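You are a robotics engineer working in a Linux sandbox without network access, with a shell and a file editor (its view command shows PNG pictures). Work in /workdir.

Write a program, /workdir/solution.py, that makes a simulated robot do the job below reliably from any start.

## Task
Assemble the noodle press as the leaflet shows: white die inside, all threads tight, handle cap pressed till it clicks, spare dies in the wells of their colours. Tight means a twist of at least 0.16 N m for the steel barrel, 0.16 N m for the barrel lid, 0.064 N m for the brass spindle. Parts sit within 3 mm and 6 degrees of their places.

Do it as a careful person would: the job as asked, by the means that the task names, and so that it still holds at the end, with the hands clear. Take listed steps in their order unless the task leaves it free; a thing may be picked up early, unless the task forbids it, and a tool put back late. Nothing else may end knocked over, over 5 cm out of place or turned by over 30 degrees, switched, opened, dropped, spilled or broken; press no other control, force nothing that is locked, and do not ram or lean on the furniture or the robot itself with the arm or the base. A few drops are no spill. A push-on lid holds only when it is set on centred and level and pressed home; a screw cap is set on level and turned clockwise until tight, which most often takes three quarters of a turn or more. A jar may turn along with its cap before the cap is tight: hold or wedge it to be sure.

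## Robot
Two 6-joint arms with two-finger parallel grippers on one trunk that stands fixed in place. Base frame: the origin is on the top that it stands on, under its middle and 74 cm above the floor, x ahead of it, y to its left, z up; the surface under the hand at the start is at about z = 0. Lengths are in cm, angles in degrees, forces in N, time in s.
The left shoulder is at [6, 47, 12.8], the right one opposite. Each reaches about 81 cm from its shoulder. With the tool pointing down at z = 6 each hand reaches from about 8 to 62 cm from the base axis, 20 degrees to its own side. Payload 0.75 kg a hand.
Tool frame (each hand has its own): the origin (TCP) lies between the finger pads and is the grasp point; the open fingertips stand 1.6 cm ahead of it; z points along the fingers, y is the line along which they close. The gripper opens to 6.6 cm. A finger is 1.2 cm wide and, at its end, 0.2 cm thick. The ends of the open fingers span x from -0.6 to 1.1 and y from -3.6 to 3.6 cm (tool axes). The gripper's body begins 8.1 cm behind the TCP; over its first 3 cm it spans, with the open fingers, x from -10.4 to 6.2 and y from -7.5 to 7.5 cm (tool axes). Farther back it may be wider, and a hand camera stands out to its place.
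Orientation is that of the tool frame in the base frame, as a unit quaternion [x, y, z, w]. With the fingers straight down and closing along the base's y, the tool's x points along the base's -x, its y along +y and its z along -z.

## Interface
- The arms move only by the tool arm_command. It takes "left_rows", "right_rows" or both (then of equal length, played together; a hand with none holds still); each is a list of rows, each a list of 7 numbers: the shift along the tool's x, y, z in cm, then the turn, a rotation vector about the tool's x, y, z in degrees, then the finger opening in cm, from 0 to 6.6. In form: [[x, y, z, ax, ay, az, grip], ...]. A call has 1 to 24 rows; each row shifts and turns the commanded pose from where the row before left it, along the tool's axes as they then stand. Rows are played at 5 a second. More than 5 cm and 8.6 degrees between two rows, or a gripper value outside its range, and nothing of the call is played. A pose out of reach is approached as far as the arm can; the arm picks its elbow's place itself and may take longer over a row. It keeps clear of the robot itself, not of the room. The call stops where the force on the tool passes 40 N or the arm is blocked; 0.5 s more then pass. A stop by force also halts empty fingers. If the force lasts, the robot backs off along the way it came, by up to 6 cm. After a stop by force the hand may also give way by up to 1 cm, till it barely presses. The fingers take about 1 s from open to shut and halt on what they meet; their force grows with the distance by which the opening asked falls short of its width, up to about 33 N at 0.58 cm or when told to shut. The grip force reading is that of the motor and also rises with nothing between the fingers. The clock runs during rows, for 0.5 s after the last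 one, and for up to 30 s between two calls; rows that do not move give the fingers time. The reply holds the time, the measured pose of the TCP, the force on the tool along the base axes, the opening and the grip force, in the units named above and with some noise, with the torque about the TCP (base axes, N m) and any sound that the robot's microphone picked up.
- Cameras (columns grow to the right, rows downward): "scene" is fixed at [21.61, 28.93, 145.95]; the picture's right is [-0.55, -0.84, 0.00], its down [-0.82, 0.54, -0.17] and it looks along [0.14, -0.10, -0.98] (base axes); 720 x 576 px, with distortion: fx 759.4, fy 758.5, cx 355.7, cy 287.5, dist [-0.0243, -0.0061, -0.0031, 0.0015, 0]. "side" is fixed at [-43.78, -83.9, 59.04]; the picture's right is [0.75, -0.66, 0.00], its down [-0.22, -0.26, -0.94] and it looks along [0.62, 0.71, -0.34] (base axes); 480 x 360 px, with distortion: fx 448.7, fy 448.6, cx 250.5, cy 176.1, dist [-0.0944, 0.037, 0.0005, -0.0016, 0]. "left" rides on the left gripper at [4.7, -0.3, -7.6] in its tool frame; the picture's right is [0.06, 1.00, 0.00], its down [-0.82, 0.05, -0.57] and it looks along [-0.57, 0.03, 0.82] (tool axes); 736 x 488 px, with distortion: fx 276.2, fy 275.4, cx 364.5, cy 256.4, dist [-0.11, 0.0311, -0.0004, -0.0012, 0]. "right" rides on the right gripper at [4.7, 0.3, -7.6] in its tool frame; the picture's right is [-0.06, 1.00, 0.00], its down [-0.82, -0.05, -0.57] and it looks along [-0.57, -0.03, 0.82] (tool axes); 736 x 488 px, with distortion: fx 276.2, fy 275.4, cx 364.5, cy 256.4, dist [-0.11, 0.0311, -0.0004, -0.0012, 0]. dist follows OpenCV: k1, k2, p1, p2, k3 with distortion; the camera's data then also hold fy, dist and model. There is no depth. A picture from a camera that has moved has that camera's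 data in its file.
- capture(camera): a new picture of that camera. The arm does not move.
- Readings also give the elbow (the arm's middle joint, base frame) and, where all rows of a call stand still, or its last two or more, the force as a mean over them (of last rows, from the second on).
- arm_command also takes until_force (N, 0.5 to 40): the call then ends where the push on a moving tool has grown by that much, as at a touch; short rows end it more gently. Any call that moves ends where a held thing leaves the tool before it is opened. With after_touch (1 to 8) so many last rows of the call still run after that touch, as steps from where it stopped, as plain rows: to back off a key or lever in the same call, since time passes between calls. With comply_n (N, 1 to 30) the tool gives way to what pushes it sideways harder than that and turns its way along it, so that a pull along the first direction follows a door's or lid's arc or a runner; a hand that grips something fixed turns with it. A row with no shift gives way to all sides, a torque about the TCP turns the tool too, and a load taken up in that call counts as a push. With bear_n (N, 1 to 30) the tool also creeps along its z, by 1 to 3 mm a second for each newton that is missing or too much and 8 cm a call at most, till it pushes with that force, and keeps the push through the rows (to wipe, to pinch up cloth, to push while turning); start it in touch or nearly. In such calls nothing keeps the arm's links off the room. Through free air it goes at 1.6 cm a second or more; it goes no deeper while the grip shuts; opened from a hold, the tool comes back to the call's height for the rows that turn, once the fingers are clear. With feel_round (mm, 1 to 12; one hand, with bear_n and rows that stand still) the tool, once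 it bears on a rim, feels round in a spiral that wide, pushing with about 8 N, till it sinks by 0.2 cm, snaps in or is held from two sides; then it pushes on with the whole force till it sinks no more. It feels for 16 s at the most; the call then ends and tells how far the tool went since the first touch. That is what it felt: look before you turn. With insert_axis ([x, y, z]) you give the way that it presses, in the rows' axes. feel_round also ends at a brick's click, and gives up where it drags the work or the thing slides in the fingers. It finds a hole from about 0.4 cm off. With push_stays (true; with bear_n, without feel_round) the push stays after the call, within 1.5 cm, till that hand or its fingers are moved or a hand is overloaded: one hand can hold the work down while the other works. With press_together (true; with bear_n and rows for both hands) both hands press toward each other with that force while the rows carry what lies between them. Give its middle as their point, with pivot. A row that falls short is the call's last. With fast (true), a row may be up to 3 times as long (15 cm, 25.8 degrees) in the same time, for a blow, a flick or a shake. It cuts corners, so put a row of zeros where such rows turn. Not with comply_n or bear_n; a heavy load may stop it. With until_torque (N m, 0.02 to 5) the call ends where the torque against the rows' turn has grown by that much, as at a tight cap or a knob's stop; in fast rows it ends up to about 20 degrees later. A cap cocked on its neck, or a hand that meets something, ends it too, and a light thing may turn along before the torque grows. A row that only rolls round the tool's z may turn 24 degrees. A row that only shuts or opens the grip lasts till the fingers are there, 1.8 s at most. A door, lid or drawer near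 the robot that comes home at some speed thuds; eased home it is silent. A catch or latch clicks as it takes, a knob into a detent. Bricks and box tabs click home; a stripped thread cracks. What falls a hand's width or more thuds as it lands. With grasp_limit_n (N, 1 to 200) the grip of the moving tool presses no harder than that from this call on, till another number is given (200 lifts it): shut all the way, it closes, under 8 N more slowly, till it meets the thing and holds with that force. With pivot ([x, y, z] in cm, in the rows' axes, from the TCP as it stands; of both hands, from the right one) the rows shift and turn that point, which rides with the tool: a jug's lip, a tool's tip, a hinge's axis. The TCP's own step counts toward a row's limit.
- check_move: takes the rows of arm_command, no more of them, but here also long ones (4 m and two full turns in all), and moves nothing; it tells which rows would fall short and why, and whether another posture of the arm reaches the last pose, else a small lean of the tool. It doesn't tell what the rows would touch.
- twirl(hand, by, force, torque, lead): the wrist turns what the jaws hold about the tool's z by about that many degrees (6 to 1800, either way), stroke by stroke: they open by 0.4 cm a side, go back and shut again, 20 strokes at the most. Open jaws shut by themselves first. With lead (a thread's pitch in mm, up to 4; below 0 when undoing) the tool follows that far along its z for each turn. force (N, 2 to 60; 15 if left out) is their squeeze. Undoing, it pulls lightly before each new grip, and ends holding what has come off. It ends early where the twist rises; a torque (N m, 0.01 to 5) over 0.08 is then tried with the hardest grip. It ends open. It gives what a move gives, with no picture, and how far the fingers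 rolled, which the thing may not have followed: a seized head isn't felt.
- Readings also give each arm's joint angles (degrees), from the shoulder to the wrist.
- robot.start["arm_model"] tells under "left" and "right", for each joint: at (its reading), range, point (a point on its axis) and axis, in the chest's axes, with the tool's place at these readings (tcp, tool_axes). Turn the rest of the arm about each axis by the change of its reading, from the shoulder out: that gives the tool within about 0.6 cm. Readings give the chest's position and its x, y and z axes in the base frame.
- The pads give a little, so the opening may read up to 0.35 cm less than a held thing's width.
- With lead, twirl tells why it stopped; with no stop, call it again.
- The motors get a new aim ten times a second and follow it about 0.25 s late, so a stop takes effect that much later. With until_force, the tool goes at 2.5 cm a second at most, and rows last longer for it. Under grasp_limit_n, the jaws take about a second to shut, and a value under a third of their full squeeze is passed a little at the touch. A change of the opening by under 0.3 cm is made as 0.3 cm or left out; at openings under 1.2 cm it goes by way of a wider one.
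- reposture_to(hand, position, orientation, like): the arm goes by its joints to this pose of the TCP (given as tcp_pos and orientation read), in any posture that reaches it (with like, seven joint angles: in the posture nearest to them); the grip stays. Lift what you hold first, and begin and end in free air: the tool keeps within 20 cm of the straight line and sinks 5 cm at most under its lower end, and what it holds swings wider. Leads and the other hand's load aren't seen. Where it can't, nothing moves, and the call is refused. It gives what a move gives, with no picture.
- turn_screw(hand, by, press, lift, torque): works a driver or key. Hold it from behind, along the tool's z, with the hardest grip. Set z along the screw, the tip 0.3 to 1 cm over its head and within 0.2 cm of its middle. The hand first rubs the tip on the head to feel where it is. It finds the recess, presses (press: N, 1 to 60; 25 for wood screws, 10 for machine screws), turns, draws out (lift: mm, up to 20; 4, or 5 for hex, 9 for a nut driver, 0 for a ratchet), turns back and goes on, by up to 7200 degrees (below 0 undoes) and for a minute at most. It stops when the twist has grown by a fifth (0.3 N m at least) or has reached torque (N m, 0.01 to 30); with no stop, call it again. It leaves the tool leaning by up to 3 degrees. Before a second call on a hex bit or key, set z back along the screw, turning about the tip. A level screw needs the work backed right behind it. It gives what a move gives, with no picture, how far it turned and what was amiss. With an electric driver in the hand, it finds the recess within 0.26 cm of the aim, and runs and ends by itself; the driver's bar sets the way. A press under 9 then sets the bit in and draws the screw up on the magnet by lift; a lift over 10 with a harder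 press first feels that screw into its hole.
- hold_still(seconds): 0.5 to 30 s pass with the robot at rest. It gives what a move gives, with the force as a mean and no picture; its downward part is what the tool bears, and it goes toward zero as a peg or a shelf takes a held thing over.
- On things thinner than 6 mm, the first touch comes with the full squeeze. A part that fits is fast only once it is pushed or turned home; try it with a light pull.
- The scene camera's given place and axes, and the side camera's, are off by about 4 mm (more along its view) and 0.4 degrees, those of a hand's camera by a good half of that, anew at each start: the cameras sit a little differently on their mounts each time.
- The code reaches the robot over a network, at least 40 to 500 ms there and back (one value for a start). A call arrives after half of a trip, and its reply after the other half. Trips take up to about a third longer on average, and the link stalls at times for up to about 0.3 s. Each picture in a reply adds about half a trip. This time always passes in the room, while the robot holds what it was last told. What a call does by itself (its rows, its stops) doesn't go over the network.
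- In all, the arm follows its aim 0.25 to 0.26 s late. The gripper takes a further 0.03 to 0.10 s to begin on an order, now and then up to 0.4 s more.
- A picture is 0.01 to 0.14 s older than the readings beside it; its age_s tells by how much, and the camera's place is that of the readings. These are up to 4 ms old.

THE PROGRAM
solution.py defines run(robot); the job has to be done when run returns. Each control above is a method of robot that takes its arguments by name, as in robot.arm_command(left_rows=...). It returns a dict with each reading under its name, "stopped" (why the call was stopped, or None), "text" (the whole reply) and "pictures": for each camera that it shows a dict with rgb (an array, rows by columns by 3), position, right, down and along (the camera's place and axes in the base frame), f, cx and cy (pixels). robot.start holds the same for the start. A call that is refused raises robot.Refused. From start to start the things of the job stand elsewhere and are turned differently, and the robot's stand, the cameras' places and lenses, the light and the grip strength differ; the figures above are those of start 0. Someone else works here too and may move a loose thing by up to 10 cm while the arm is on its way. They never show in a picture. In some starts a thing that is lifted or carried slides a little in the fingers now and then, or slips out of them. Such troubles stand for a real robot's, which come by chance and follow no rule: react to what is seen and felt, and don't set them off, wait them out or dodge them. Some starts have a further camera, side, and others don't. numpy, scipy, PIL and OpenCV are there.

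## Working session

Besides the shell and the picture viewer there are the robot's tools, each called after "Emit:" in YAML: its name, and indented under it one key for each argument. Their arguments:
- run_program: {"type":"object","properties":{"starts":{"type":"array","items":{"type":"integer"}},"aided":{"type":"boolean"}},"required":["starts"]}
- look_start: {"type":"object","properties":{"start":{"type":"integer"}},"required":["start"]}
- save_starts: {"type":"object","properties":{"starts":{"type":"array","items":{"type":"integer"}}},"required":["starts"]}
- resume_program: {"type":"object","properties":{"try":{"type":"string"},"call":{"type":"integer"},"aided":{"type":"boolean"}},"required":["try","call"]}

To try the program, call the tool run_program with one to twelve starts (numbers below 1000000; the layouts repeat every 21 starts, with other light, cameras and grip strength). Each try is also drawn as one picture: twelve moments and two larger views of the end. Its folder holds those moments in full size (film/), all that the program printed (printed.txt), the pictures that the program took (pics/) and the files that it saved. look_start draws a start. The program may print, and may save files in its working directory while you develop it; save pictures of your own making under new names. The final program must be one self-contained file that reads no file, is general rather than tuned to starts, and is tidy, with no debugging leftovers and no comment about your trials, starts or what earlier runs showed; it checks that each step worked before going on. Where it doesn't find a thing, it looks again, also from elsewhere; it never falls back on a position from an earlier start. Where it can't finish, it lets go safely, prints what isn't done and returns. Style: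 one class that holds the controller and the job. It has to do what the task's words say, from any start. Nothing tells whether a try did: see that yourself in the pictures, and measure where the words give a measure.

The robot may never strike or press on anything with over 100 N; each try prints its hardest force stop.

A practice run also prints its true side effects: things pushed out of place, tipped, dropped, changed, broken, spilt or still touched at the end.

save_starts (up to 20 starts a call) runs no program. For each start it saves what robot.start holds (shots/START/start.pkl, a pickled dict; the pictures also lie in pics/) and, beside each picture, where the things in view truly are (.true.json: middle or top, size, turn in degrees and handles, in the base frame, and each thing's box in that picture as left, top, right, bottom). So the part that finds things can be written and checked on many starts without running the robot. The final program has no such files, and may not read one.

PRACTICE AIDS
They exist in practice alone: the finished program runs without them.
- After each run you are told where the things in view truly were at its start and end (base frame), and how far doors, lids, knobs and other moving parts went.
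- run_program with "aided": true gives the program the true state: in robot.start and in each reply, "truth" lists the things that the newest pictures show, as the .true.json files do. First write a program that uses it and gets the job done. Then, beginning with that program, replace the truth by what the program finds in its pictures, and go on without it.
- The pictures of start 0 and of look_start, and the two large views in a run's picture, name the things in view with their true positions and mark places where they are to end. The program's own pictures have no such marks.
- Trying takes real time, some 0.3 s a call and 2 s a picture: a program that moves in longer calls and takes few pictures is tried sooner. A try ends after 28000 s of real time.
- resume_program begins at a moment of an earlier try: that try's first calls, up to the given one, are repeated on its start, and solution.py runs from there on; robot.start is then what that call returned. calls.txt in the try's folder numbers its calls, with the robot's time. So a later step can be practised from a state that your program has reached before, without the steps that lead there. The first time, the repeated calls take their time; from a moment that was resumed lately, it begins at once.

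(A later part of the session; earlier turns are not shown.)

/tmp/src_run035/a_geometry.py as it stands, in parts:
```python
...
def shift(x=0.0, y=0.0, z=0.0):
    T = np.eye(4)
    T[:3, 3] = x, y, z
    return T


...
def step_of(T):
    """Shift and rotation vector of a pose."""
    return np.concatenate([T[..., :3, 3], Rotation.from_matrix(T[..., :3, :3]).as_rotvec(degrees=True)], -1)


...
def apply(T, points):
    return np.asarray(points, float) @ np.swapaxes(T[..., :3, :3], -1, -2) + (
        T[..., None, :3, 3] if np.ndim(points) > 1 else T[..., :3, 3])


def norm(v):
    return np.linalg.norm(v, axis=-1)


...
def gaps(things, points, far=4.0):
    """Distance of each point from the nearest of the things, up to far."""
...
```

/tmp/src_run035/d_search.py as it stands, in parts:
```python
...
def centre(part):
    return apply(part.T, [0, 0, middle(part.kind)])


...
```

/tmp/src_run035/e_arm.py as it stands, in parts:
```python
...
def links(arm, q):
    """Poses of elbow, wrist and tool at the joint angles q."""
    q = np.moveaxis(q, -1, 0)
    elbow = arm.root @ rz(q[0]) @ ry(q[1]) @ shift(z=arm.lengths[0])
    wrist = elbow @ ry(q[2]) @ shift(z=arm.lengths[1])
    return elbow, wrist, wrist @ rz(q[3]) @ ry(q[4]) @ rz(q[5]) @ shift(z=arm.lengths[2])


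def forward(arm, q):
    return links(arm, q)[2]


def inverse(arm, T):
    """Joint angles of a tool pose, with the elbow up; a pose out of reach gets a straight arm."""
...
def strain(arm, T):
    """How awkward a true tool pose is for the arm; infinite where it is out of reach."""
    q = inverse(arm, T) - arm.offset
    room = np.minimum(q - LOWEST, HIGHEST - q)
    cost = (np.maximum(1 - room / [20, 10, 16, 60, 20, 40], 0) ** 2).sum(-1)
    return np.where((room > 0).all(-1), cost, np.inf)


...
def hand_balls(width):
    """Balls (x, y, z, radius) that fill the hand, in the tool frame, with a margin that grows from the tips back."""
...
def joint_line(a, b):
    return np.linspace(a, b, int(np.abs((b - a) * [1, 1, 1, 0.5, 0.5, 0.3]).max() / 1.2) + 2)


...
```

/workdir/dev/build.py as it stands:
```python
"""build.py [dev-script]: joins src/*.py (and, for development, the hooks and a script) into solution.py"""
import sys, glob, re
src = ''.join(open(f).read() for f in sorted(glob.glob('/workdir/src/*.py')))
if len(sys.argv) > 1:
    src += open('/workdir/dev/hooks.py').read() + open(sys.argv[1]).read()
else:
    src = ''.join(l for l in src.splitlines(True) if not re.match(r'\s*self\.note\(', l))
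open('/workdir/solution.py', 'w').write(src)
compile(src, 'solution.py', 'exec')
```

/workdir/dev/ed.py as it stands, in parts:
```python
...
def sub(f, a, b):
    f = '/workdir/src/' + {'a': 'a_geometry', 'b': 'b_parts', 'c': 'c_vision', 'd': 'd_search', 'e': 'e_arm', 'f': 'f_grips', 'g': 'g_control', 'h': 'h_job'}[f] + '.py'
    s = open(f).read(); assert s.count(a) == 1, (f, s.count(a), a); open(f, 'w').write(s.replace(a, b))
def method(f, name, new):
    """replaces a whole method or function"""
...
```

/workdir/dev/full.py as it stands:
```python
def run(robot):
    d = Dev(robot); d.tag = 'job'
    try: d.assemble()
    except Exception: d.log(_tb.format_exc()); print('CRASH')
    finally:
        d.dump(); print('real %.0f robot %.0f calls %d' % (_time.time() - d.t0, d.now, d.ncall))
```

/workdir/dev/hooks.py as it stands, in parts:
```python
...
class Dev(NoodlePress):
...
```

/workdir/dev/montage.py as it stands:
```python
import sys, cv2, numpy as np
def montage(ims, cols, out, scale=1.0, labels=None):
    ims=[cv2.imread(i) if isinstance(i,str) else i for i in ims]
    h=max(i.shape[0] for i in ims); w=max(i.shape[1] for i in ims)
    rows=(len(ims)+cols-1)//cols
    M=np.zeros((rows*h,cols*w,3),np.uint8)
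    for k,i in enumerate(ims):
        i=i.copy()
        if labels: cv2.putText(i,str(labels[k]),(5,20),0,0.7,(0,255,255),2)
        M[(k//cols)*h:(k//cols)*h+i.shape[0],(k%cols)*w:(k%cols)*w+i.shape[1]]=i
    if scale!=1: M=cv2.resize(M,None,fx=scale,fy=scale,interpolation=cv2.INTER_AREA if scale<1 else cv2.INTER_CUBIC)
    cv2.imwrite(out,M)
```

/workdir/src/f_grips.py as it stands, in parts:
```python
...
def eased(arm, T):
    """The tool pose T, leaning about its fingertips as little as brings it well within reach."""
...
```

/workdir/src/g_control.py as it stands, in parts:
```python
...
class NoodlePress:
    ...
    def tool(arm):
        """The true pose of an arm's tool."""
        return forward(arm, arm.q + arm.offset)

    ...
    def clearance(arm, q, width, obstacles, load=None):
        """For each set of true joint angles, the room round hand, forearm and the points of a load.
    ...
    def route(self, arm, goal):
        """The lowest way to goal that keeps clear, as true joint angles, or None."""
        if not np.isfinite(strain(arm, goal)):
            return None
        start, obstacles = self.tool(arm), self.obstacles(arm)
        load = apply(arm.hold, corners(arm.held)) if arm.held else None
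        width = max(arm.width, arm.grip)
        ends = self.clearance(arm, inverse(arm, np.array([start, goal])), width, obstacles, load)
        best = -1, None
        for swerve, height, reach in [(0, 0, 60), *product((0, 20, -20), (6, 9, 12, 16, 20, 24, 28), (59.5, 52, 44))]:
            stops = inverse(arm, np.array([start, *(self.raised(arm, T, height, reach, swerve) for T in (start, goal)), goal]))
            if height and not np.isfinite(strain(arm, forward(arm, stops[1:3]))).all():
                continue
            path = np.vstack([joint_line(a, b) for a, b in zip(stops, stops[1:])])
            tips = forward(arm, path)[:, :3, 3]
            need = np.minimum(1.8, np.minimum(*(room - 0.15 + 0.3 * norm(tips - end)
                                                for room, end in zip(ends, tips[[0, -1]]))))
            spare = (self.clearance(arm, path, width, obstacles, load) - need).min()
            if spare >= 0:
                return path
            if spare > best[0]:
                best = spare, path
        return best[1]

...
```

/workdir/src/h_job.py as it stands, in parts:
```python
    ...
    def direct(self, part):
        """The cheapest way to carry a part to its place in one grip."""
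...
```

```bash
cd /workdir/dev; cat > /tmp/x.py <<'E'
from off import *
for s, ck, name in ((5, 77, 'white die'), (7, 153, 'piston')):
    d = Dev(None, '/tmp/mock%d/ck_%d.pkl' % (s, ck), log=False); d.log = d.note = lambda *a: None
    part = d.part(name); plan = d.direct(part); arm = plan.arm
    part.T, arm.grip = plan.start, plan.grip.opening
    goal = eased(arm, part.T @ plan.grip.T @ shift(z=-5))
    print(name, centre(part), 'now', d.tool(arm)[:3, 3], arm.q, 'goal', goal[:3, 3], inverse(arm, goal), strain(arm, goal), strain(arm, part.T @ plan.grip.T), 'width', arm.width, arm.grip)
    obstacles = d.obstacles(arm); w = max(arm.width, arm.grip)
    for T in (d.tool(arm), goal):
        print([(o.name, round(float(d.clearance(arm, inverse(arm, T[None]), w, [o])[0]), 2)) for o in obstacles if d.clearance(arm, inverse(arm, T[None]), w, [o])[0] < 2.5])
    print(d.route(arm, goal) is None)
E
PYTHONPATH=.:$PYTHONPATH python3 /tmp/x.py; grep -n -A14 "^def eased" ../src/*.py; diff -r /tmp/src_run035 ../src | grep -c '^[<>]'
```

```text
white die [16.97 33.94  1.71] now [28.32 41.43 20.  ] [-14.01 -12.98 108.02   0.    84.97  -0.01] goal [15.97 32.46  8.  ] [-67.77  -8.13 130.03  11.47  69.96 132.02] 0.010125051271150383 0.008842205219168875 width 6.300000000000001 5.6
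[]
[('table', 2.49), ('post', 2.49), ('walls', 0.65), ('leaflet', 2.49), ('cloth', 2.49), ('base', 2.49), ('base', 2.49), ('other arm', 2.49), ('foot', 2.49), ('board', 2.49), ('bowl', 2.49), ('pillar', 2.49), ('pillar', 2.49), ('bridge', 2.49), ('white die', 2.49), ('barrel', 2.49), ('piston', 2.49), ('lid', 2.49), ('spindle', 2.49), ('handle', 2.49), ('cap', 2.49), ('red die', 2.49), ('green die', 2.49), ('yellow die', 2.49), ('holder', 2.49), ('holder', 2.49), ('holder', 2.49)]
True
piston [16.39 34.55  2.58] now [28.32 41.43 20.  ] [-14.01 -12.99 108.01  -0.    84.99  -0.  ] goal [13.58 32.58  9.16] [-88.98  -9.49 132.    22.15  76.38 -42.09] 0.0 0.03526439049408256 width 6.4 2.3
[]
[('walls', -0.25)]
True
../src/f_grips.py:48:def eased(arm, T):
../src/f_grips.py-49-    """The tool pose T, leaning about its fingertips as little as brings it well within reach."""
../src/f_grips.py-50-    tips = apply(T, [0, 0, TIPS])
../src/f_grips.py-51-    outward = rz(heading(tips - arm.shoulder))
../src/f_grips.py-52-    for lean in range(0, 40, 2):
../src/f_grips.py-53-        leaned = about(tips, outward @ ry(-lean) @ inv(outward)) @ T
../src/f_grips.py-54-        if bend(arm, leaned) > LOWEST[2] + 9:
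../src/f_grips.py-55-            return leaned
../src/f_grips.py-56-    return T
../src/f_grips.py-57-
../src/f_grips.py-58-
../src/f_grips.py-59-def tippings(part):
../src/f_grips.py-60-    """How a part may be tipped as it is set down: a handle that was found on its hub's rim drops flat from there."""
../src/f_grips.py-61-    if part.kind == 'handle' and tilt(part.T) > 20:
../src/f_grips.py-62-        return [about((0, -1.25 * side, 0), rx(35 * side)) for side in (-1, 1)]
49
```

```bash
cd /workdir/dev; grep -n -B2 -A16 "^def surroundings" ../src/*.py | cut -c1-200; cat > /tmp/x.py <<'E'
from off import *
for s, ck, name in ((5, 77, 'white die'), (7, 153, 'piston')):
    d = Dev(None, '/tmp/mock%d/ck_%d.pkl' % (s, ck), log=False); d.log = d.note = lambda *a: None
    print('board', step_of(d.board.T))
    part = d.part(name); plan = d.direct(part); arm = plan.arm
    part.T, arm.grip = plan.start, plan.grip.opening
    goal = eased(arm, part.T @ plan.grip.T @ shift(z=-5))
    walls = [o for o in d.obstacles(arm) if o.name == 'walls']; w = max(arm.width, arm.grip)
    path = joint_line(arm.q, inverse(arm, goal))
    print(d.clearance(arm, path[::4], w, walls))
    print(links(arm, path[::4])[0][:, 1, 3])
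    print(apply(forward(arm, path[::4]), hand_balls(w)[:, :3])[..., 1].max(1))
for f in glob.glob('/workdir/runs/035_start2100[57]/ck_*.pkl')[:1] + glob.glob('/workdir/runs/030_start4[79]/ck_*.pkl')[:1]:
    print(f, step_of(Dev(None, f, log=False).board.T))
E
PYTHONPATH=.:$PYTHONPATH python3 /tmp/x.py
```

```text
../src/b_parts.py-75-
../src/b_parts.py-76-
../src/b_parts.py:77:def surroundings(board):
../src/b_parts.py-78-    """What the arms keep out of, round a board at that pose."""
../src/b_parts.py-79-    return [fixture('walls', prism(rectangle(-80, 60, 52.5, 90), 0, 90), prism(rectangle(37, 60, -80, 80), 0, 90), T=board),
../src/b_parts.py-80-            fixture('leaflet', prism([(16.7, 0), (37.4, 0), (37.4, 28.5)], -52, -8, rx(90)), T=board),
../src/b_parts.py-81-            fixture('cloth', prism(rectangle(-16, 9, -60, -42), 0, 2.5), T=board)]
../src/b_parts.py-82-
../src/b_parts.py-83-
../src/b_parts.py-84-TABLE = fixture('table', prism(rectangle(-60, 100, -90, 90), -20, 0))
../src/b_parts.py-85-POST = fixture('post', lathe([(0, 0), (6, 0), (6, 4), (3.5, 10), (3.5, 90), (0, 90)]))
../src/b_parts.py-86-WORK_AREA = np.array([(1, -44), (66, 58)])
../src/b_parts.py-87-ANYTHING = fixture('whatever may lie about', prism(rectangle(0, 70, -46, 60), 0, 8.5))
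board [34.32  3.4  -0.    0.   -0.   -0.49]
[2.5  2.5  2.13 1.75 1.43 1.16 0.94 0.78 0.67 0.61 0.6  0.64]
[48.66 49.14 49.57 49.94 50.26 50.53 50.74 50.9  51.01 51.06 51.07 51.02]
[48.03 46.27 44.05 41.66 40.56 39.37 38.14 38.38 38.45 38.12 37.58 37.46]
board [34.33  3.59 -0.    0.    0.   -0.41]
[ 2.5   2.5   2.19  1.74  1.34  0.97  0.65  0.36  0.13 -0.07 -0.21 -0.32 -0.38 -0.4  -0.38 -0.32]
[48.66 49.18 49.65 50.09 50.5  50.86 51.18 51.46 51.69 51.88 52.03 52.13 52.19 52.2  52.18 52.12]
[48.08 46.67 45.33 44.06 42.87 41.76 40.74 39.82 38.99 38.25 37.6  37.05 36.59 36.21 35.92 35.7 ]
/workdir/runs/035_start21007/ck_198.pkl [34.5   3.33 -0.    0.    0.   -0.54]
/workdir/runs/030_start47/ck_183.pkl [34.31  3.5  -0.   -0.    0.   -0.38]
```

```bash
cd /workdir/dev; cat > /tmp/x.py <<'E'
from ed import *
method('g', 'clearance', '''
    def rooms(arm, q, width, obstacles, load=None):
        """For each set of true joint angles, the room round the hand with the points of a load, and round the forearm.

        The robot keeps the hand, where it reads it, off the arm's own base, so that counts as well.
        """
        elbow, wrist, tool = links(arm, q)
        balls = hand_balls(width)
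        read = apply(forward(arm.nominal, q - arm.offset), balls[:, :3]) - [*arm.shoulder[:2], 0]
        off_base = np.maximum(norm(read[..., :2]) - 11.7, read[..., 2] - 8.5) - balls[:, 3]
        if load is not None:
            balls = np.vstack([balls, np.c_[load, np.zeros(len(load))]])
        fore = np.linspace(elbow[:, :3, 3], wrist[:, :3, 3], 6, axis=1)
        room = gaps(obstacles, np.concatenate([apply(tool, balls[:, :3]), fore], 1), 7) - np.r_[balls[:, 3], np.full(6, 4.5)]
        return np.c_[np.hstack([room[:, :-6], off_base]).min(1), room[:, -6:].min(1)]

    def clearance(self, arm, q, width, obstacles):
        return self.rooms(arm, q, width, obstacles).min(1)
''')
sub('g', "ends = self.clearance(arm, inverse(arm, np.array([start, goal])), width, obstacles, load)", "ends = self.rooms(arm, inverse(arm, np.array([start, goal])), width, obstacles, load)")
sub('g', """            tips = forward(arm, path)[:, :3, 3]
            need = np.minimum(1.8, np.minimum(*(room - 0.15 + 0.3 * norm(tips - end)
                                                for room, end in zip(ends, tips[[0, -1]]))))
            spare = (self.clearance(arm, path, width, obstacles, load) - need).min()
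""", """            elbow, _, tool = links(arm, path)
            places = np.stack([tool[:, :3, 3], elbow[:, :3, 3]], 1)
            need = np.minimum(1.8, np.minimum(*(room - 0.15 + 0.3 * norm(places - end)
                                                for room, end in zip(ends, places[[0, -1]]))))
            spare = (self.rooms(arm, path, width, obstacles, load) - need).min()
""")
E
PYTHONPATH=.:$PYTHONPATH python3 /tmp/x.py; grep -n "clearance(" ../src/*.py | cut -c1-170; grep -n -A3 "^def norm" ../src/a_geometry.py; time python3 mock2.py 5 7 0 1 9 12 13 2>&1 | tail -30 | cut -c1-220
```

```text
../src/g_control.py:177:    def clearance(self, arm, q, width, obstacles):
../src/g_control.py:263:            poses = poses[self.clearance(arm, inverse(arm, poses), OPEN, self.obstacles(arm)) > 2]
../src/h_job.py:36:                room[tried] = self.clearance(arm, q, grip.opening, obstacles).reshape(2, -1).min(0)
../src/h_job.py:270:            good[good] = self.clearance(arm, q[good], width, self.obstacles(arm, part)) > 0
66:def norm(v):
67-    return np.linalg.norm(v, axis=-1)
68-
69-
The press is assembled.
5 cpu 38 robot 1521 calls 615
The press is assembled.
7 cpu 40 robot 1497 calls 608
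The press is assembled.
0 cpu 52 robot 1274 calls 502
The press is assembled.
1 cpu 46 robot 1354 calls 532
The press is assembled.
9 cpu 47 robot 1299 calls 509
The press is assembled.
12 cpu 55 robot 1361 calls 541
The press is assembled.
13 cpu 51 robot 1373 calls 538
real	5m29.135s
user	6m47.173s
sys	0m2.455s
```

```bash
cd /workdir; python3 dev/build.py dev/full.py; rm -rf /tmp/src_run042; cp -r src /tmp/src_run042; wc -l solution.py
```

```text
1980 solution.py
```

Emit:
run_program:
  starts: [21012,21013,30002,21015,21016,21017,21018,21019,21020,21021,21026,21028]

```text
start 21012: the program ran to its end; ended at 2168 s after 939 calls; force stops 0; side effects: none; picture: runs/044_start21012/film.png
truly, at the start (base frame, cm): noodle bowl middle [43.5, 28.3, 3.3], turned -90.0 degrees; steel pillar middle [39.8, 49.6, 0.9], turned 177.0 degrees; steel pillar middle [31.5, 33.5, 4.7], turned -118.0 degrees; press bridge middle [40.5, 40.8, 2.1], turned 0.0 degrees; white noodle die middle [15.5, 30.0, 1.4], turned 90.0 degrees; red noodle die middle [23.5, 1.9, 2.0], turned -4.0 degrees; green noodle die middle [29.2, -21.4, 2.0], turned -15.0 degrees; yellow noodle die middle [31.0, -28.9, 1.7], turned 82.0 degrees; orange piston middle [16.2, 36.6, 2.6], turned 52.0 degrees; cross handle middle [44.3, -27.3, 1.8], turned 40.0 degrees; steel barrel middle [24.6, 34.0, 4.1], turned 2.0 degrees; barrel lid middle [50.3, -11.1, 2.4], turned -113.0 degrees; brass spindle middle [20.1, -5.0, 2.5], turned -18.0 degrees; handle cap middle [36.2, -5.3, 2.0], turned 171.0 degrees; press foot middle [39.1, 8.8, 2.6], turned -90.0 degrees; pastry board middle [34.5, 8.8, 1.7], turned -90.0 degrees
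truly, at the end (base frame, cm): noodle bowl middle [42.0, 8.6, 4.7], turned -132.0 degrees; steel pillar middle [42.1, 16.3, 6.2], turned 129.0 degrees; steel pillar middle [42.0, 1.1, 6.2], turned 13.0 degrees; press bridge middle [42.1, 8.7, 9.3], turned -91.0 degrees; white noodle die middle [42.1, 8.6, 10.3], turned 120.0 degrees; red noodle die middle [33.3, 15.3, 3.4], turned -111.0 degrees; green noodle die middle [33.3, 8.8, 3.4], turned -177.0 degrees; yellow noodle die middle [33.2, 2.3, 3.4], turned -175.0 degrees; orange piston middle [42.1, 8.6, 13.0], turned -75.0 degrees; cross handle middle [42.1, 8.6, 19.5], turned 121.0 degrees; steel barrel middle [42.1, 8.7, 12.4], turned 29.0 degrees; barrel lid middle [42.1, 8.7, 15.6], turned -115.0 degrees; brass spindle middle [42.1, 8.7, 17.9], turned -120.0 degrees; handle cap middle [42.1, 8.7, 20.9], turned 62.0 degrees; yellow t-shirt middle [31.6, -41.1, 1.2], its own corners (two of the hem, then the upper outer ends) [[19.1, -34.1, 0.2], [20.4, -33.7, 1.2], [29.2, -42.2, 1.6], [29.7, -43.8, 0.5]], the middle of its top edge [21.9, -48.3, 0.9], 25% lying open; noodle press leaflet middle [61.9, 38.8, 13.3], turned -90.0 degrees
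Trouble: the left arm was stopped in row 8 (left hand): the held thing left the tool; the commanded pose is now the measured one.
The press is assembled.
real 3764 robot 2168 calls 939

start 21013: the program ran to its end; ended at 2407 s after 1078 calls; force stops 0; side effects: none; picture: runs/044_start21013/film.png
truly, at the start (base frame, cm): noodle bowl middle [43.5, 28.3, 3.3], turned -90.0 degrees; steel pillar middle [31.5, 24.8, 4.7], turned -90.0 degrees; steel pillar middle [43.7, 48.5, 3.5], turned -135.0 degrees; press bridge middle [36.6, 40.3, 2.1], turned -9.0 degrees; white noodle die middle [21.0, 45.7, 2.0], turned -157.0 degrees; red noodle die middle [45.6, -22.6, 2.0], turned 158.0 degrees; green noodle die middle [22.4, 8.4, 2.0], turned -106.0 degrees; yellow noodle die middle [28.9, -23.5, 2.0], turned -15.0 degrees; orange piston middle [15.1, 30.1, 2.4], turned 72.0 degrees; cross handle middle [32.8, -15.5, 1.8], turned -33.0 degrees; steel barrel middle [16.0, 21.5, 3.7], turned 144.0 degrees; barrel lid middle [48.9, -7.6, 2.4], turned -15.0 degrees; brass spindle middle [34.0, -5.2, 2.5], turned -38.0 degrees; handle cap middle [25.9, 2.9, 2.0], turned -159.0 degrees; press foot middle [39.1, 8.8, 2.6], turned -90.0 degrees; pastry board middle [34.5, 8.8, 1.7], turned -90.0 degrees
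truly, at the end (base frame, cm): noodle bowl middle [42.3, 8.5, 4.7], turned -140.0 degrees; steel pillar middle [42.1, 1.0, 6.2], turned 36.0 degrees; steel pillar middle [42.2, 16.2, 6.2], turned -1.0 degrees; press bridge middle [42.2, 8.5, 9.3], turned 89.0 degrees; white noodle die middle [42.2, 8.6, 10.3], turned -47.0 degrees; red noodle die middle [33.3, 15.3, 3.4], turned -79.0 degrees; green noodle die middle [33.4, 8.5, 3.4], turned 33.0 degrees; yellow noodle die middle [33.2, 1.9, 3.4], turned -146.0 degrees; orange piston middle [42.2, 8.7, 13.0], turned -142.0 degrees; cross handle middle [42.2, 8.6, 19.5], turned -101.0 degrees; steel barrel middle [42.2, 8.5, 12.4], turned -162.0 degrees; barrel lid middle [42.2, 8.5, 15.6], turned -69.0 degrees; brass spindle middle [42.2, 8.5, 17.9], turned -163.0 degrees; handle cap middle [42.2, 8.5, 20.9], turned 173.0 degrees; yellow t-shirt middle [31.6, -41.1, 1.2], its own corners (two of the hem, then the upper outer ends) [[19.1, -34.1, 0.2], [20.4, -33.7, 1.2], [29.2, -42.2, 1.6], [29.7, -43.8, 0.5]], the middle of its top edge [21.9, -48.3, 0.9], 25% lying open; noodle press leaflet middle [61.9, 38.8, 13.3], turned -90.0 degrees
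Trouble: the white die does not go into its place.
Trouble: the white die does not sit in its place.
Trouble: the fingers did not close on the white die.
Trouble: the fingers did not close on the piston.
Trouble: the green die does not sit in its place.
Trouble: the green die does not sit in its place.
The press is assembled.
real 4125 robot 2407 calls 1078

start 30002: the program ran to its end; ended at 1969 s after 798 calls; force stops 0; side effects: none; picture: runs/044_start30002/film.png
truly, at the start (base frame, cm): noodle bowl middle [39.8, 29.2, 3.3], turned -179.0 degrees; steel pillar middle [27.1, 49.7, 3.5], turned -165.0 degrees; steel pillar middle [29.5, 41.6, 4.7], turned 160.0 degrees; press bridge middle [39.7, 45.6, 2.1], turned 97.0 degrees; white noodle die middle [21.5, 29.1, 2.0], turned -64.0 degrees; red noodle die middle [44.4, -21.7, 2.0], turned -150.0 degrees; green noodle die middle [16.7, -8.7, 1.7], turned 94.0 degrees; yellow noodle die middle [23.8, 8.0, 2.0], turned 35.0 degrees; orange piston middle [14.8, 21.4, 1.9], turned -153.0 degrees; cross handle middle [31.8, -18.4, 1.8], turned 157.0 degrees; steel barrel middle [21.7, 43.6, 4.1], turned 66.0 degrees; barrel lid middle [52.7, -11.8, 2.0], turned 68.0 degrees; brass spindle middle [26.4, -7.7, 2.5], turned -10.0 degrees; handle cap middle [24.3, 1.6, 2.0], turned 163.0 degrees; press foot middle [39.1, 8.8, 2.6], turned -90.0 degrees; pastry board middle [34.5, 8.8, 1.7], turned -90.0 degrees
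truly, at the end (base frame, cm): noodle bowl middle [42.2, 8.8, 4.7], turned 97.0 degrees; steel pillar middle [42.1, 16.4, 6.2], turned 151.0 degrees; steel pillar middle [42.0, 1.2, 6.2], turned -22.0 degrees; press bridge middle [42.1, 8.8, 9.3], turned 89.0 degrees; white noodle die middle [42.1, 8.9, 10.3], turned 140.0 degrees; red noodle die middle [33.3, 15.5, 3.4], turned -35.0 degrees; green noodle die middle [33.2, 8.9, 3.4], turned -86.0 degrees; yellow noodle die middle [33.2, 2.3, 3.4], turned -52.0 degrees; orange piston middle [42.1, 8.8, 13.0], turned 78.0 degrees; cross handle middle [42.0, 8.9, 19.5], turned 79.0 degrees; steel barrel middle [42.1, 8.8, 12.4], turned 152.0 degrees; barrel lid middle [42.1, 8.8, 15.6], turned -168.0 degrees; brass spindle middle [42.1, 8.8, 17.9], turned 77.0 degrees; handle cap middle [42.1, 8.8, 20.9], turned -173.0 degrees; yellow t-shirt middle [31.6, -41.2, 1.2], its own corners (two of the hem, then the upper outer ends) [[19.1, -34.1, 0.2], [20.4, -33.8, 1.2], [29.2, -42.2, 1.6], [29.7, -43.8, 0.5]], the middle of its top edge [21.8, -48.3, 0.9], 25% lying open; noodle press leaflet middle [61.9, 38.8, 13.3], turned -90.0 degrees
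Trouble: the lid is not where it was.
The press is assembled.
real 3381 robot 1969 calls 798

start 21015: the program ran to its end; ended at 2125 s after 887 calls; force stops 0; side effects: none; picture: runs/044_start21015/film.png
truly, at the start (base frame, cm): noodle bowl middle [43.5, 28.3, 3.3], turned -90.0 degrees; steel pillar middle [35.4, 23.9, 4.7], turned -127.0 degrees; steel pillar middle [35.5, 34.1, 4.7], turned -139.0 degrees; press bridge middle [38.6, 46.7, 2.0], turned -86.0 degrees; white noodle die middle [27.2, 33.5, 2.0], turned -80.0 degrees; red noodle die middle [30.8, -28.9, 1.7], turned -177.0 degrees; green noodle die middle [21.3, -8.8, 2.0], turned 85.0 degrees; yellow noodle die middle [27.8, -15.4, 2.0], turned 117.0 degrees; orange piston middle [29.2, 47.9, 1.9], turned 80.0 degrees; cross handle middle [44.3, -27.1, 1.8], turned 16.0 degrees; steel barrel middle [14.4, 23.3, 3.5], turned -75.0 degrees; barrel lid middle [52.3, -10.3, 2.1], turned -79.0 degrees; brass spindle middle [50.1, -19.1, 2.5], turned 116.0 degrees; handle cap middle [41.9, -18.6, 2.0], turned 42.0 degrees; press foot middle [39.1, 8.8, 2.6], turned -90.0 degrees; pastry board middle [34.5, 8.8, 1.7], turned -90.0 degrees
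truly, at the end (base frame, cm): noodle bowl middle [42.1, 8.6, 4.7], turned -106.0 degrees; steel pillar middle [42.0, 1.2, 6.2], turned 34.0 degrees; steel pillar middle [42.0, 16.3, 6.2], turned 82.0 degrees; press bridge middle [42.0, 8.7, 9.3], turned -91.0 degrees; white noodle die middle [42.0, 8.6, 10.3], turned 66.0 degrees; red noodle die middle [33.3, 15.4, 3.4], turned -56.0 degrees; green noodle die middle [33.3, 8.7, 3.4], turned -82.0 degrees; yellow noodle die middle [33.2, 2.3, 3.4], turned -161.0 degrees; orange piston middle [42.0, 8.7, 13.0], turned 137.0 degrees; cross handle middle [42.0, 8.7, 19.5], turned 65.0 degrees; steel barrel middle [42.0, 8.7, 12.4], turned -30.0 degrees; barrel lid middle [42.0, 8.7, 15.6], turned -81.0 degrees; brass spindle middle [42.0, 8.7, 17.9], turned 126.0 degrees; handle cap middle [42.0, 8.7, 20.9], turned 85.0 degrees; yellow t-shirt middle [31.6, -41.1, 1.2], its own corners (two of the hem, then the upper outer ends) [[19.1, -34.1, 0.2], [20.4, -33.7, 1.2], [29.2, -42.2, 1.6], [29.7, -43.8, 0.5]], the middle of its top edge [21.9, -48.3, 0.9], 25% lying open; noodle press leaflet middle [61.9, 38.8, 13.3], turned -90.0 degrees
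Trouble: the spindle is not where it was.
Trouble: the cap is not where it was.
The press is assembled.
real 3667 robot 2125 calls 887

start 21016: the program ran to its end; ended at 1919 s after 899 calls; force stops 0; side effects: none; picture: runs/044_start21016/film.png
truly, at the start (base frame, cm): noodle bowl middle [43.5, 28.3, 3.3], turned -90.0 degrees; steel pillar middle [30.0, 48.2, 3.5], turned 161.0 degrees; steel pillar middle [34.8, 25.1, 4.7], turned 177.0 degrees; press bridge middle [43.5, 44.8, 2.1], turned 114.0 degrees; white noodle die middle [19.0, 43.7, 2.0], turned -104.0 degrees; red noodle die middle [24.4, 9.2, 2.0], turned -156.0 degrees; green noodle die middle [52.1, -7.5, 1.8], turned 96.0 degrees; yellow noodle die middle [20.0, -10.1, 2.0], turned -126.0 degrees; orange piston middle [22.5, 29.2, 3.1], turned 75.0 degrees; cross handle middle [44.1, -22.9, 1.8], turned 152.0 degrees; steel barrel middle [16.1, 22.3, 3.8], turned -2.0 degrees; barrel lid middle [27.3, -25.7, 2.4], turned -42.0 degrees; brass spindle middle [30.4, -16.0, 2.5], turned 116.0 degrees; handle cap middle [41.1, -3.8, 2.0], turned -64.0 degrees; press foot middle [39.1, 8.8, 2.6], turned -90.0 degrees; pastry board middle [34.5, 8.8, 1.7], turned -90.0 degrees
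truly, at the end (base frame, cm): noodle bowl middle [42.0, 8.7, 4.7], turned -139.0 degrees; steel pillar middle [42.1, 1.2, 6.2], turned 58.0 degrees; steel pillar middle [42.1, 16.4, 6.2], turned 37.0 degrees; press bridge middle [42.0, 8.8, 9.3], turned 90.0 degrees; white noodle die middle [42.0, 8.9, 10.3], turned 138.0 degrees; red noodle die middle [33.2, 15.3, 3.4], turned 132.0 degrees; green noodle die middle [33.3, 8.9, 3.4], turned 84.0 degrees; yellow noodle die middle [33.3, 2.3, 3.4], turned -14.0 degrees; orange piston middle [42.0, 8.8, 13.0], turned 93.0 degrees; cross handle middle [42.0, 8.7, 19.5], turned -86.0 degrees; steel barrel middle [42.0, 8.8, 12.4], turned 65.0 degrees; barrel lid middle [42.0, 8.8, 15.6], turned -68.0 degrees; brass spindle middle [42.0, 8.8, 17.9], turned 93.0 degrees; handle cap middle [42.0, 8.8, 20.9], turned -165.0 degrees; yellow t-shirt middle [31.6, -41.1, 1.2], its own corners (two of the hem, then the upper outer ends) [[19.1, -34.1, 0.2], [20.4, -33.7, 1.2], [29.2, -42.2, 1.6], [29.7, -43.8, 0.5]], the middle of its top edge [21.9, -48.3, 0.9], 25% lying open; noodle press leaflet middle [61.9, 38.8, 13.3], turned -90.0 degrees
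Trouble: the bridge does not sit in its place.
The press is assembled.
real 3485 robot 1919 calls 899

start 21017: the program ran to its end; ended at 2032 s after 916 calls; force stops 0; side effects: none; picture: runs/044_start21017/film.png
truly, at the start (base frame, cm): noodle bowl middle [43.5, 28.3, 3.3], turned -90.0 degrees; steel pillar middle [36.8, 50.7, 3.5], turned 10.0 degrees; steel pillar middle [35.5, 35.2, 4.7], turned 32.0 degrees; press bridge middle [40.5, 40.8, 2.1], turned 0.0 degrees; white noodle die middle [16.6, 37.2, 1.6], turned -104.0 degrees; red noodle die middle [22.1, 6.9, 2.0], turned 8.0 degrees; green noodle die middle [50.9, -14.2, 2.0], turned -12.0 degrees; yellow noodle die middle [52.0, -4.3, 1.8], turned 180.0 degrees; orange piston middle [22.6, 27.8, 3.1], turned 34.0 degrees; cross handle middle [48.6, -28.4, 1.8], turned -37.0 degrees; steel barrel middle [20.7, 47.2, 3.8], turned 81.0 degrees; barrel lid middle [31.0, -14.9, 2.4], turned 16.0 degrees; brass spindle middle [33.0, -23.8, 2.5], turned -28.0 degrees; handle cap middle [22.8, -2.2, 2.0], turned 119.0 degrees; press foot middle [39.1, 8.8, 2.6], turned -90.0 degrees; pastry board middle [34.5, 8.8, 1.7], turned -90.0 degrees
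truly, at the end (base frame, cm): noodle bowl middle [42.1, 8.7, 4.7], turned 152.0 degrees; steel pillar middle [42.0, 16.4, 6.2], turned -164.0 degrees; steel pillar middle [42.0, 1.2, 6.2], turned -100.0 degrees; press bridge middle [42.0, 8.9, 9.3], turned -90.0 degrees; white noodle die middle [42.0, 8.9, 10.3], turned 115.0 degrees; red noodle die middle [33.3, 15.3, 3.4], turned -63.0 degrees; green noodle die middle [33.3, 8.7, 3.4], turned 86.0 degrees; yellow noodle die middle [33.3, 2.3, 3.4], turned 165.0 degrees; orange piston middle [42.0, 8.9, 13.0], turned 167.0 degrees; cross handle middle [42.0, 8.8, 19.5], turned -96.0 degrees; steel barrel middle [42.0, 8.9, 12.4], turned -35.0 degrees; barrel lid middle [42.0, 8.9, 15.6], turned 112.0 degrees; brass spindle middle [42.0, 8.9, 17.9], turned -95.0 degrees; handle cap middle [42.0, 8.9, 20.9], turned -44.0 degrees; yellow t-shirt middle [31.6, -41.2, 1.2], its own corners (two of the hem, then the upper outer ends) [[19.1, -34.1, 0.2], [20.4, -33.8, 1.2], [29.2, -42.2, 1.6], [29.7, -43.8, 0.5]], the middle of its top edge [21.8, -48.3, 0.9], 25% lying open; noodle press leaflet middle [61.9, 38.8, 13.3], turned -90.0 degrees
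Trouble: there is no way to move the yellow die aside.
Trouble: the green die does not sit in its place.
The press is assembled.
real 3575 robot 2032 calls 916

start 21018: the program ran to its end; ended at 2054 s after 920 calls; force stops 0; side effects: none; picture: runs/044_start21018/film.png
truly, at the start (base frame, cm): noodle bowl middle [44.1, 31.6, 3.3], turned 99.0 degrees; steel pillar middle [33.9, 22.4, 4.7], turned -50.0 degrees; steel pillar middle [34.1, 35.0, 4.7], turned 103.0 degrees; press bridge middle [40.6, 49.3, 0.9], turned 15.0 degrees; white noodle die middle [19.6, 47.0, 1.5], turned 37.0 degrees; red noodle die middle [24.9, 8.2, 2.0], turned 24.0 degrees; green noodle die middle [36.4, -11.8, 2.0], turned 55.0 degrees; yellow noodle die middle [43.5, -29.2, 1.6], turned 58.0 degrees; orange piston middle [16.0, 25.9, 2.6], turned 12.0 degrees; cross handle middle [52.7, -21.4, 1.4], turned 124.0 degrees; steel barrel middle [13.8, 34.1, 2.9], turned -126.0 degrees; barrel lid middle [48.1, -9.1, 2.4], turned 42.0 degrees; brass spindle middle [23.2, -3.2, 2.5], turned -71.0 degrees; handle cap middle [29.7, -22.9, 2.0], turned 50.0 degrees; press foot middle [39.1, 8.8, 2.6], turned -90.0 degrees; pastry board middle [34.5, 8.8, 1.7], turned -90.0 degrees
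truly, at the end (base frame, cm): noodle bowl middle [42.2, 8.7, 4.7], turned -161.0 degrees; steel pillar middle [42.1, 16.3, 6.2], turned -56.0 degrees; steel pillar middle [42.0, 1.1, 6.2], turned -56.0 degrees; press bridge middle [42.0, 8.8, 9.3], turned -90.0 degrees; red noodle die middle [33.4, 15.4, 3.4], turned -10.0 degrees; green noodle die middle [33.3, 8.7, 3.4], turned -49.0 degrees; yellow noodle die middle [33.3, 2.1, 3.4], turned 160.0 degrees; orange piston middle [42.1, 8.7, 13.0], turned 90.0 degrees; cross handle middle [42.0, 8.7, 19.5], turned 119.0 degrees; steel barrel middle [42.0, 8.8, 12.4], turned 139.0 degrees; barrel lid middle [42.0, 8.8, 15.6], turned 59.0 degrees; brass spindle middle [42.0, 8.8, 17.9], turned 116.0 degrees; handle cap middle [42.0, 8.8, 20.9], turned 105.0 degrees; yellow t-shirt middle [31.6, -41.2, 1.2], its own corners (two of the hem, then the upper outer ends) [[19.1, -34.1, 0.2], [20.4, -33.8, 1.2], [29.2, -42.2, 1.6], [29.7, -43.8, 0.5]], the middle of its top edge [21.8, -48.3, 0.9], 25% lying open; noodle press leaflet middle [61.9, 38.8, 13.3], turned -90.0 degrees; pastry board middle [34.5, 8.8, 1.7], turned -90.0 degrees
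The press is assembled.
real 3463 robot 2054 calls 920

start 21019: the program ran to its end; ended at 2094 s after 884 calls; force stops 0; side effects: none; picture: runs/044_start21019/film.png
truly, at the start (base frame, cm): noodle bowl middle [44.3, 28.6, 3.3], turned 81.0 degrees; steel pillar middle [30.6, 27.1, 4.7], turned 43.0 degrees; steel pillar middle [33.5, 50.1, 0.9], turned -175.0 degrees; press bridge middle [40.5, 40.8, 2.1], turned 0.0 degrees; white noodle die middle [22.5, 45.3, 2.0], turned 173.0 degrees; red noodle die middle [52.3, -23.8, 1.7], turned 46.0 degrees; green noodle die middle [48.8, -8.9, 2.0], turned 172.0 degrees; yellow noodle die middle [38.1, -6.4, 2.0], turned -92.0 degrees; orange piston middle [20.3, 32.2, 3.1], turned 54.0 degrees; cross handle middle [33.0, -26.4, 1.8], turned -75.0 degrees; steel barrel middle [13.5, 23.6, 2.9], turned 10.0 degrees; barrel lid middle [43.7, -27.1, 2.4], turned -13.0 degrees; brass spindle middle [50.4, 3.3, 2.5], turned 100.0 degrees; handle cap middle [26.0, 1.8, 2.0], turned -118.0 degrees; press foot middle [39.1, 8.8, 2.6], turned -90.0 degrees; pastry board middle [34.5, 8.8, 1.7], turned -90.0 degrees
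truly, at the end (base frame, cm): noodle bowl middle [42.2, 8.7, 4.7], turned -27.0 degrees; steel pillar middle [42.0, 1.1, 6.2], turned -165.0 degrees; steel pillar middle [42.0, 16.3, 6.2], turned -69.0 degrees; press bridge middle [42.0, 8.7, 9.3], turned -90.0 degrees; white noodle die middle [42.0, 8.6, 10.3], turned 67.0 degrees; red noodle die middle [33.3, 15.4, 3.4], turned 70.0 degrees; green noodle die middle [33.3, 8.9, 3.4], turned 171.0 degrees; yellow noodle die middle [33.2, 2.2, 3.4], turned 35.0 degrees; orange piston middle [42.0, 8.6, 13.0], turned 74.0 degrees; cross handle middle [42.0, 8.7, 19.5], turned 70.0 degrees; steel barrel middle [42.0, 8.7, 12.4], turned 58.0 degrees; barrel lid middle [42.0, 8.7, 15.6], turned 18.0 degrees; brass spindle middle [42.0, 8.7, 17.9], turned -170.0 degrees; handle cap middle [42.0, 8.7, 20.9], turned 134.0 degrees; yellow t-shirt middle [31.6, -41.1, 1.2], its own corners (two of the hem, then the upper outer ends) [[19.1, -34.1, 0.2], [20.4, -33.7, 1.2], [29.2, -42.2, 1.6], [29.7, -43.8, 0.5]], the middle of its top edge [21.9, -48.3, 0.9], 25% lying open; noodle press leaflet middle [62.0, 39.4, 13.3], turned -90.0 degrees
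Trouble: the bridge is not where it was.
The press is assembled.
real 3607 robot 2094 calls 884

start 21020: the program ran to its end; ended at 2257 s after 988 calls; force stops 1, the hardest at 40 N; side effects: none; picture: runs/044_start21020/film.png
truly, at the start (base frame, cm): noodle bowl middle [43.5, 28.3, 3.3], turned -90.0 degrees; steel pillar middle [27.5, 50.2, 3.5], turned -57.0 degrees; steel pillar middle [37.4, 46.3, 3.5], turned 14.0 degrees; press bridge middle [40.5, 40.8, 2.1], turned 0.0 degrees; white noodle die middle [16.0, 33.5, 1.5], turned -42.0 degrees; red noodle die middle [31.6, -28.1, 2.0], turned -77.0 degrees; green noodle die middle [22.4, -1.3, 2.0], turned 46.0 degrees; yellow noodle die middle [23.2, 7.7, 2.0], turned 137.0 degrees; orange piston middle [21.3, 42.0, 3.1], turned -30.0 degrees; cross handle middle [45.3, -28.3, 1.8], turned -94.0 degrees; steel barrel middle [14.4, 23.2, 2.9], turned 133.0 degrees; barrel lid middle [46.8, -11.9, 2.4], turned -127.0 degrees; brass spindle middle [50.6, -22.5, 2.5], turned -169.0 degrees; handle cap middle [36.7, -22.2, 2.0], turned -52.0 degrees; press foot middle [39.1, 8.8, 2.6], turned -90.0 degrees; pastry board middle [34.5, 8.8, 1.7], turned -90.0 degrees
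truly, at the end (base frame, cm): noodle bowl middle [42.2, 8.8, 4.7], turned 139.0 degrees; steel pillar middle [42.2, 16.4, 6.2], turned -145.0 degrees; steel pillar middle [42.1, 1.2, 6.2], turned -70.0 degrees; press bridge middle [42.2, 8.8, 9.3], turned -91.0 degrees; red noodle die middle [33.5, 15.4, 3.4], turned -156.0 degrees; green noodle die middle [33.4, 8.8, 3.4], turned -44.0 degrees; yellow noodle die middle [33.3, 2.1, 3.4], turned 122.0 degrees; orange piston middle [42.2, 8.7, 13.0], turned -176.0 degrees; cross handle middle [42.2, 8.8, 19.5], turned -87.0 degrees; steel barrel middle [42.2, 8.8, 12.4], turned -158.0 degrees; barrel lid middle [42.2, 8.8, 15.6], turned -86.0 degrees; brass spindle middle [42.2, 8.8, 17.9], turned 93.0 degrees; handle cap middle [42.2, 8.8, 20.9], turned 128.0 degrees; yellow t-shirt middle [31.6, -41.2, 1.2], its own corners (two of the hem, then the upper outer ends) [[19.1, -34.1, 0.2], [20.4, -33.8, 1.2], [29.2, -42.2, 1.6], [29.7, -43.8, 0.5]], the middle of its top edge [21.8, -48.3, 0.9], 25% lying open; noodle press leaflet middle [61.9, 38.8, 13.3], turned -90.0 degrees; pastry board middle [34.5, 8.8, 1.7], turned -90.0 degrees
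Trouble: the red die has slid in the fingers.
Trouble: the red die does not sit in its place.
The press is assembled.
real 3867 robot 2257 calls 988

start 21021: the program ran to its end; ended at 1898 s after 826 calls; force stops 0; side effects: none; picture: runs/044_start21021/film.png
truly, at the start (base frame, cm): noodle bowl middle [41.9, 27.8, 3.3], turned 162.0 degrees; steel pillar middle [33.2, 44.9, 4.7], turned 77.0 degrees; steel pillar middle [32.5, 50.2, 3.5], turned 60.0 degrees; press bridge middle [40.4, 47.0, 2.0], turned -100.0 degrees; white noodle die middle [14.3, 25.5, 0.8], turned -96.0 degrees; red noodle die middle [29.1, -27.7, 2.0], turned -178.0 degrees; green noodle die middle [25.7, 11.8, 2.0], turned 112.0 degrees; yellow noodle die middle [39.5, -24.6, 2.0], turned -168.0 degrees; orange piston middle [15.6, 32.0, 2.5], turned 9.0 degrees; cross handle middle [53.0, -17.9, 1.4], turned -34.0 degrees; steel barrel middle [27.7, 26.4, 4.1], turned -93.0 degrees; barrel lid middle [22.6, 0.7, 2.4], turned -26.0 degrees; brass spindle middle [53.0, 9.0, 1.4], turned -8.0 degrees; handle cap middle [30.3, -12.1, 2.0], turned 123.0 degrees; press foot middle [39.1, 8.8, 2.6], turned -90.0 degrees; pastry board middle [34.5, 8.8, 1.7], turned -90.0 degrees
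truly, at the end (base frame, cm): noodle bowl middle [42.1, 8.9, 4.7], turned 160.0 degrees; steel pillar middle [42.1, 1.2, 6.2], turned 57.0 degrees; steel pillar middle [42.1, 16.4, 6.2], turned -122.0 degrees; press bridge middle [42.1, 8.7, 9.3], turned -90.0 degrees; white noodle die middle [42.1, 8.8, 10.3], turned -47.0 degrees; red noodle die middle [33.3, 15.4, 3.4], turned -111.0 degrees; green noodle die middle [33.3, 8.9, 3.4], turned -96.0 degrees; yellow noodle die middle [33.4, 2.2, 3.4], turned 18.0 degrees; orange piston middle [42.0, 8.8, 13.0], turned 131.0 degrees; cross handle middle [42.1, 8.7, 19.5], turned 118.0 degrees; steel barrel middle [42.1, 8.7, 12.4], turned -55.0 degrees; barrel lid middle [42.1, 8.7, 15.6], turned -123.0 degrees; brass spindle middle [42.1, 8.7, 17.9], turned 122.0 degrees; handle cap middle [42.1, 8.7, 20.9], turned -83.0 degrees; yellow t-shirt middle [31.6, -41.1, 1.2], its own corners (two of the hem, then the upper outer ends) [[19.1, -34.1, 0.2], [20.4, -33.7, 1.2], [29.2, -42.2, 1.6], [29.7, -43.8, 0.5]], the middle of its top edge [21.9, -48.3, 0.9], 25% lying open; noodle press leaflet middle [61.9, 38.8, 13.3], turned -90.0 degrees
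Trouble: the bridge does not sit in its place.
Trouble: the spindle is not where it was.
Trouble: the green die does not sit in its place.
Trouble: the yellow die is not where it was.
The press is assembled.
real 3320 robot 1898 calls 826

start 21026: the program ran to its end; ended at 2475 s after 1159 calls; force stops 0; side effects: none; picture: runs/044_start21026/film.png
truly, at the start (base frame, cm): noodle bowl middle [43.5, 23.3, 3.3], turned -90.0 degrees; steel pillar middle [35.0, 22.2, 4.7], turned -114.0 degrees; steel pillar middle [35.4, 43.3, 3.5], turned 24.0 degrees; press bridge middle [40.5, 35.8, 2.1], turned 0.0 degrees; white noodle die middle [16.9, 34.2, 1.7], turned 49.0 degrees; red noodle die middle [18.4, -12.2, 2.0], turned 36.0 degrees; green noodle die middle [27.5, -10.8, 2.0], turned 78.0 degrees; yellow noodle die middle [35.0, -10.8, 2.0], turned -175.0 degrees; orange piston middle [25.9, 26.3, 3.1], turned -177.0 degrees; cross handle middle [28.9, -21.3, 1.8], turned 86.0 degrees; steel barrel middle [13.7, 19.6, 2.9], turned -49.0 degrees; barrel lid middle [46.9, -15.5, 2.4], turned -146.0 degrees; brass spindle middle [47.2, -29.9, 2.5], turned 48.0 degrees; handle cap middle [39.8, -35.1, 0.8], turned 55.0 degrees; press foot middle [39.1, 3.8, 2.6], turned -90.0 degrees; pastry board middle [34.5, 3.8, 1.7], turned -90.0 degrees
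truly, at the end (base frame, cm): noodle bowl middle [42.0, 3.9, 4.7], turned -133.0 degrees; steel pillar middle [41.9, -3.8, 6.2], turned 101.0 degrees; steel pillar middle [42.0, 11.4, 6.2], turned 84.0 degrees; press bridge middle [42.0, 3.8, 9.3], turned -90.0 degrees; white noodle die middle [42.0, 3.8, 10.3], turned 139.0 degrees; red noodle die middle [33.2, 10.3, 3.4], turned 169.0 degrees; green noodle die middle [33.1, 3.8, 3.4], turned -82.0 degrees; yellow noodle die middle [33.3, -2.7, 3.4], turned 6.0 degrees; orange piston middle [42.1, 3.8, 13.0], turned -52.0 degrees; cross handle middle [42.0, 3.8, 19.5], turned 128.0 degrees; steel barrel middle [42.0, 3.8, 12.4], turned 119.0 degrees; barrel lid middle [42.0, 3.8, 15.6], turned -126.0 degrees; brass spindle middle [42.0, 3.8, 17.9], turned -110.0 degrees; handle cap middle [42.0, 3.8, 20.9], turned 104.0 degrees; yellow t-shirt middle [31.6, -46.1, 1.2], its own corners (two of the hem, then the upper outer ends) [[19.1, -39.1, 0.2], [20.4, -38.7, 1.2], [29.2, -47.2, 1.6], [29.7, -48.8, 0.5]], the middle of its top edge [21.9, -53.3, 0.9], 25% lying open; noodle press leaflet middle [61.9, 33.8, 13.3], turned -90.0 degrees
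Trouble: the white die does not sit in its place.
Trouble: the fingers did not close on the white die.
Trouble: the spindle is not where it was.
Trouble: the green die does not sit in its place.
Trouble: the green die does not sit in its place.
The press is assembled.
real 4200 robot 2475 calls 1159

start 21028: the program ran to its end; ended at 3584 s after 1295 calls; force stops 0; side effects: none; picture: runs/044_start21028/film.png
truly, at the start (base frame, cm): noodle bowl middle [43.0, 25.6, 3.3], turned -177.0 degrees; steel pillar middle [45.5, 43.4, 3.5], turned 84.0 degrees; steel pillar middle [29.7, 22.4, 4.7], turned -57.0 degrees; press bridge middle [40.5, 35.8, 2.1], turned 0.0 degrees; white noodle die middle [25.6, 35.2, 2.0], turned -74.0 degrees; red noodle die middle [36.7, -29.4, 2.0], turned -111.0 degrees; green noodle die middle [52.7, -17.8, 1.5], turned -109.0 degrees; yellow noodle die middle [28.3, -32.5, 2.0], turned -104.0 degrees; orange piston middle [16.2, 34.6, 2.6], turned -114.0 degrees; cross handle middle [46.9, -28.4, 1.8], turned -6.0 degrees; steel barrel middle [17.7, 18.0, 4.1], turned 98.0 degrees; barrel lid middle [32.5, -21.8, 2.4], turned 93.0 degrees; brass spindle middle [34.8, -14.3, 2.5], turned 88.0 degrees; handle cap middle [25.8, -25.2, 2.0], turned -87.0 degrees; press foot middle [39.1, 3.8, 2.6], turned -90.0 degrees; pastry board middle [34.5, 3.8, 1.7], turned -90.0 degrees
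truly, at the end (base frame, cm): noodle bowl middle [41.9, 3.9, 4.7], turned 44.0 degrees; steel pillar middle [45.5, 43.4, 3.5], turned 84.0 degrees; steel pillar middle [68.7, -51.8, 0.9], turned 168.0 degrees; press bridge middle [40.5, 35.8, 2.1], turned 0.0 degrees; white noodle die middle [25.6, 35.2, 2.0], turned -74.0 degrees; red noodle die middle [36.7, -29.4, 2.0], turned -111.0 degrees; green noodle die middle [52.7, -17.8, 1.5], turned -109.0 degrees; yellow noodle die middle [28.3, -32.5, 2.0], turned -104.0 degrees; orange piston middle [16.2, 34.6, 2.6], turned -115.0 degrees; cross handle middle [46.9, -28.4, 1.8], turned -6.0 degrees; steel barrel middle [17.7, 18.0, 4.1], turned 98.0 degrees; barrel lid middle [32.5, -21.8, 2.4], turned 93.0 degrees; brass spindle middle [34.8, -12.6, 2.5], turned 90.0 degrees; handle cap middle [25.8, -25.2, 2.0], turned -87.0 degrees; yellow t-shirt middle [31.6, -46.1, 1.2], its own corners (two of the hem, then the upper outer ends) [[19.1, -39.1, 0.2], [20.4, -38.7, 1.2], [29.2, -47.2, 1.6], [29.7, -48.8, 0.5]], the middle of its top edge [21.9, -53.3, 0.9], 25% lying open; noodle press leaflet middle [61.9, 33.8, 13.3], turned -90.0 degrees
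Trouble: the pillar does not sit in its place.
Trouble: the pillar is not where it was.
Trouble: the fingers did not close on the pillar.
Trouble: there is no way to grasp the pillar.
Trouble: there is no way to grasp the pillar.
Trouble: there is no way to grasp the pillar.
Trouble: the pillar is not to be found.
Trouble: the pillar is not where it was.
Trouble: there is no way to grasp the pillar.
Trouble: the pillar is not to be found.
Trouble: the fingers did not close on the pillar.
Trouble: there is no way to grasp the pillar.
Trouble: the pillar is not where it was.
Trouble: there is no way to grasp the pillar.
Trouble: there is no way to grasp the pillar.
Trouble: there is no way to grasp the pillar.
Giving up: there is no way to grasp the pillar.
Not done: pillar, pillar, bridge, white die, barrel, piston, lid, spindle, handle, cap, red die, green die, yellow die.
real 3990 robot 3584 calls 1295
```

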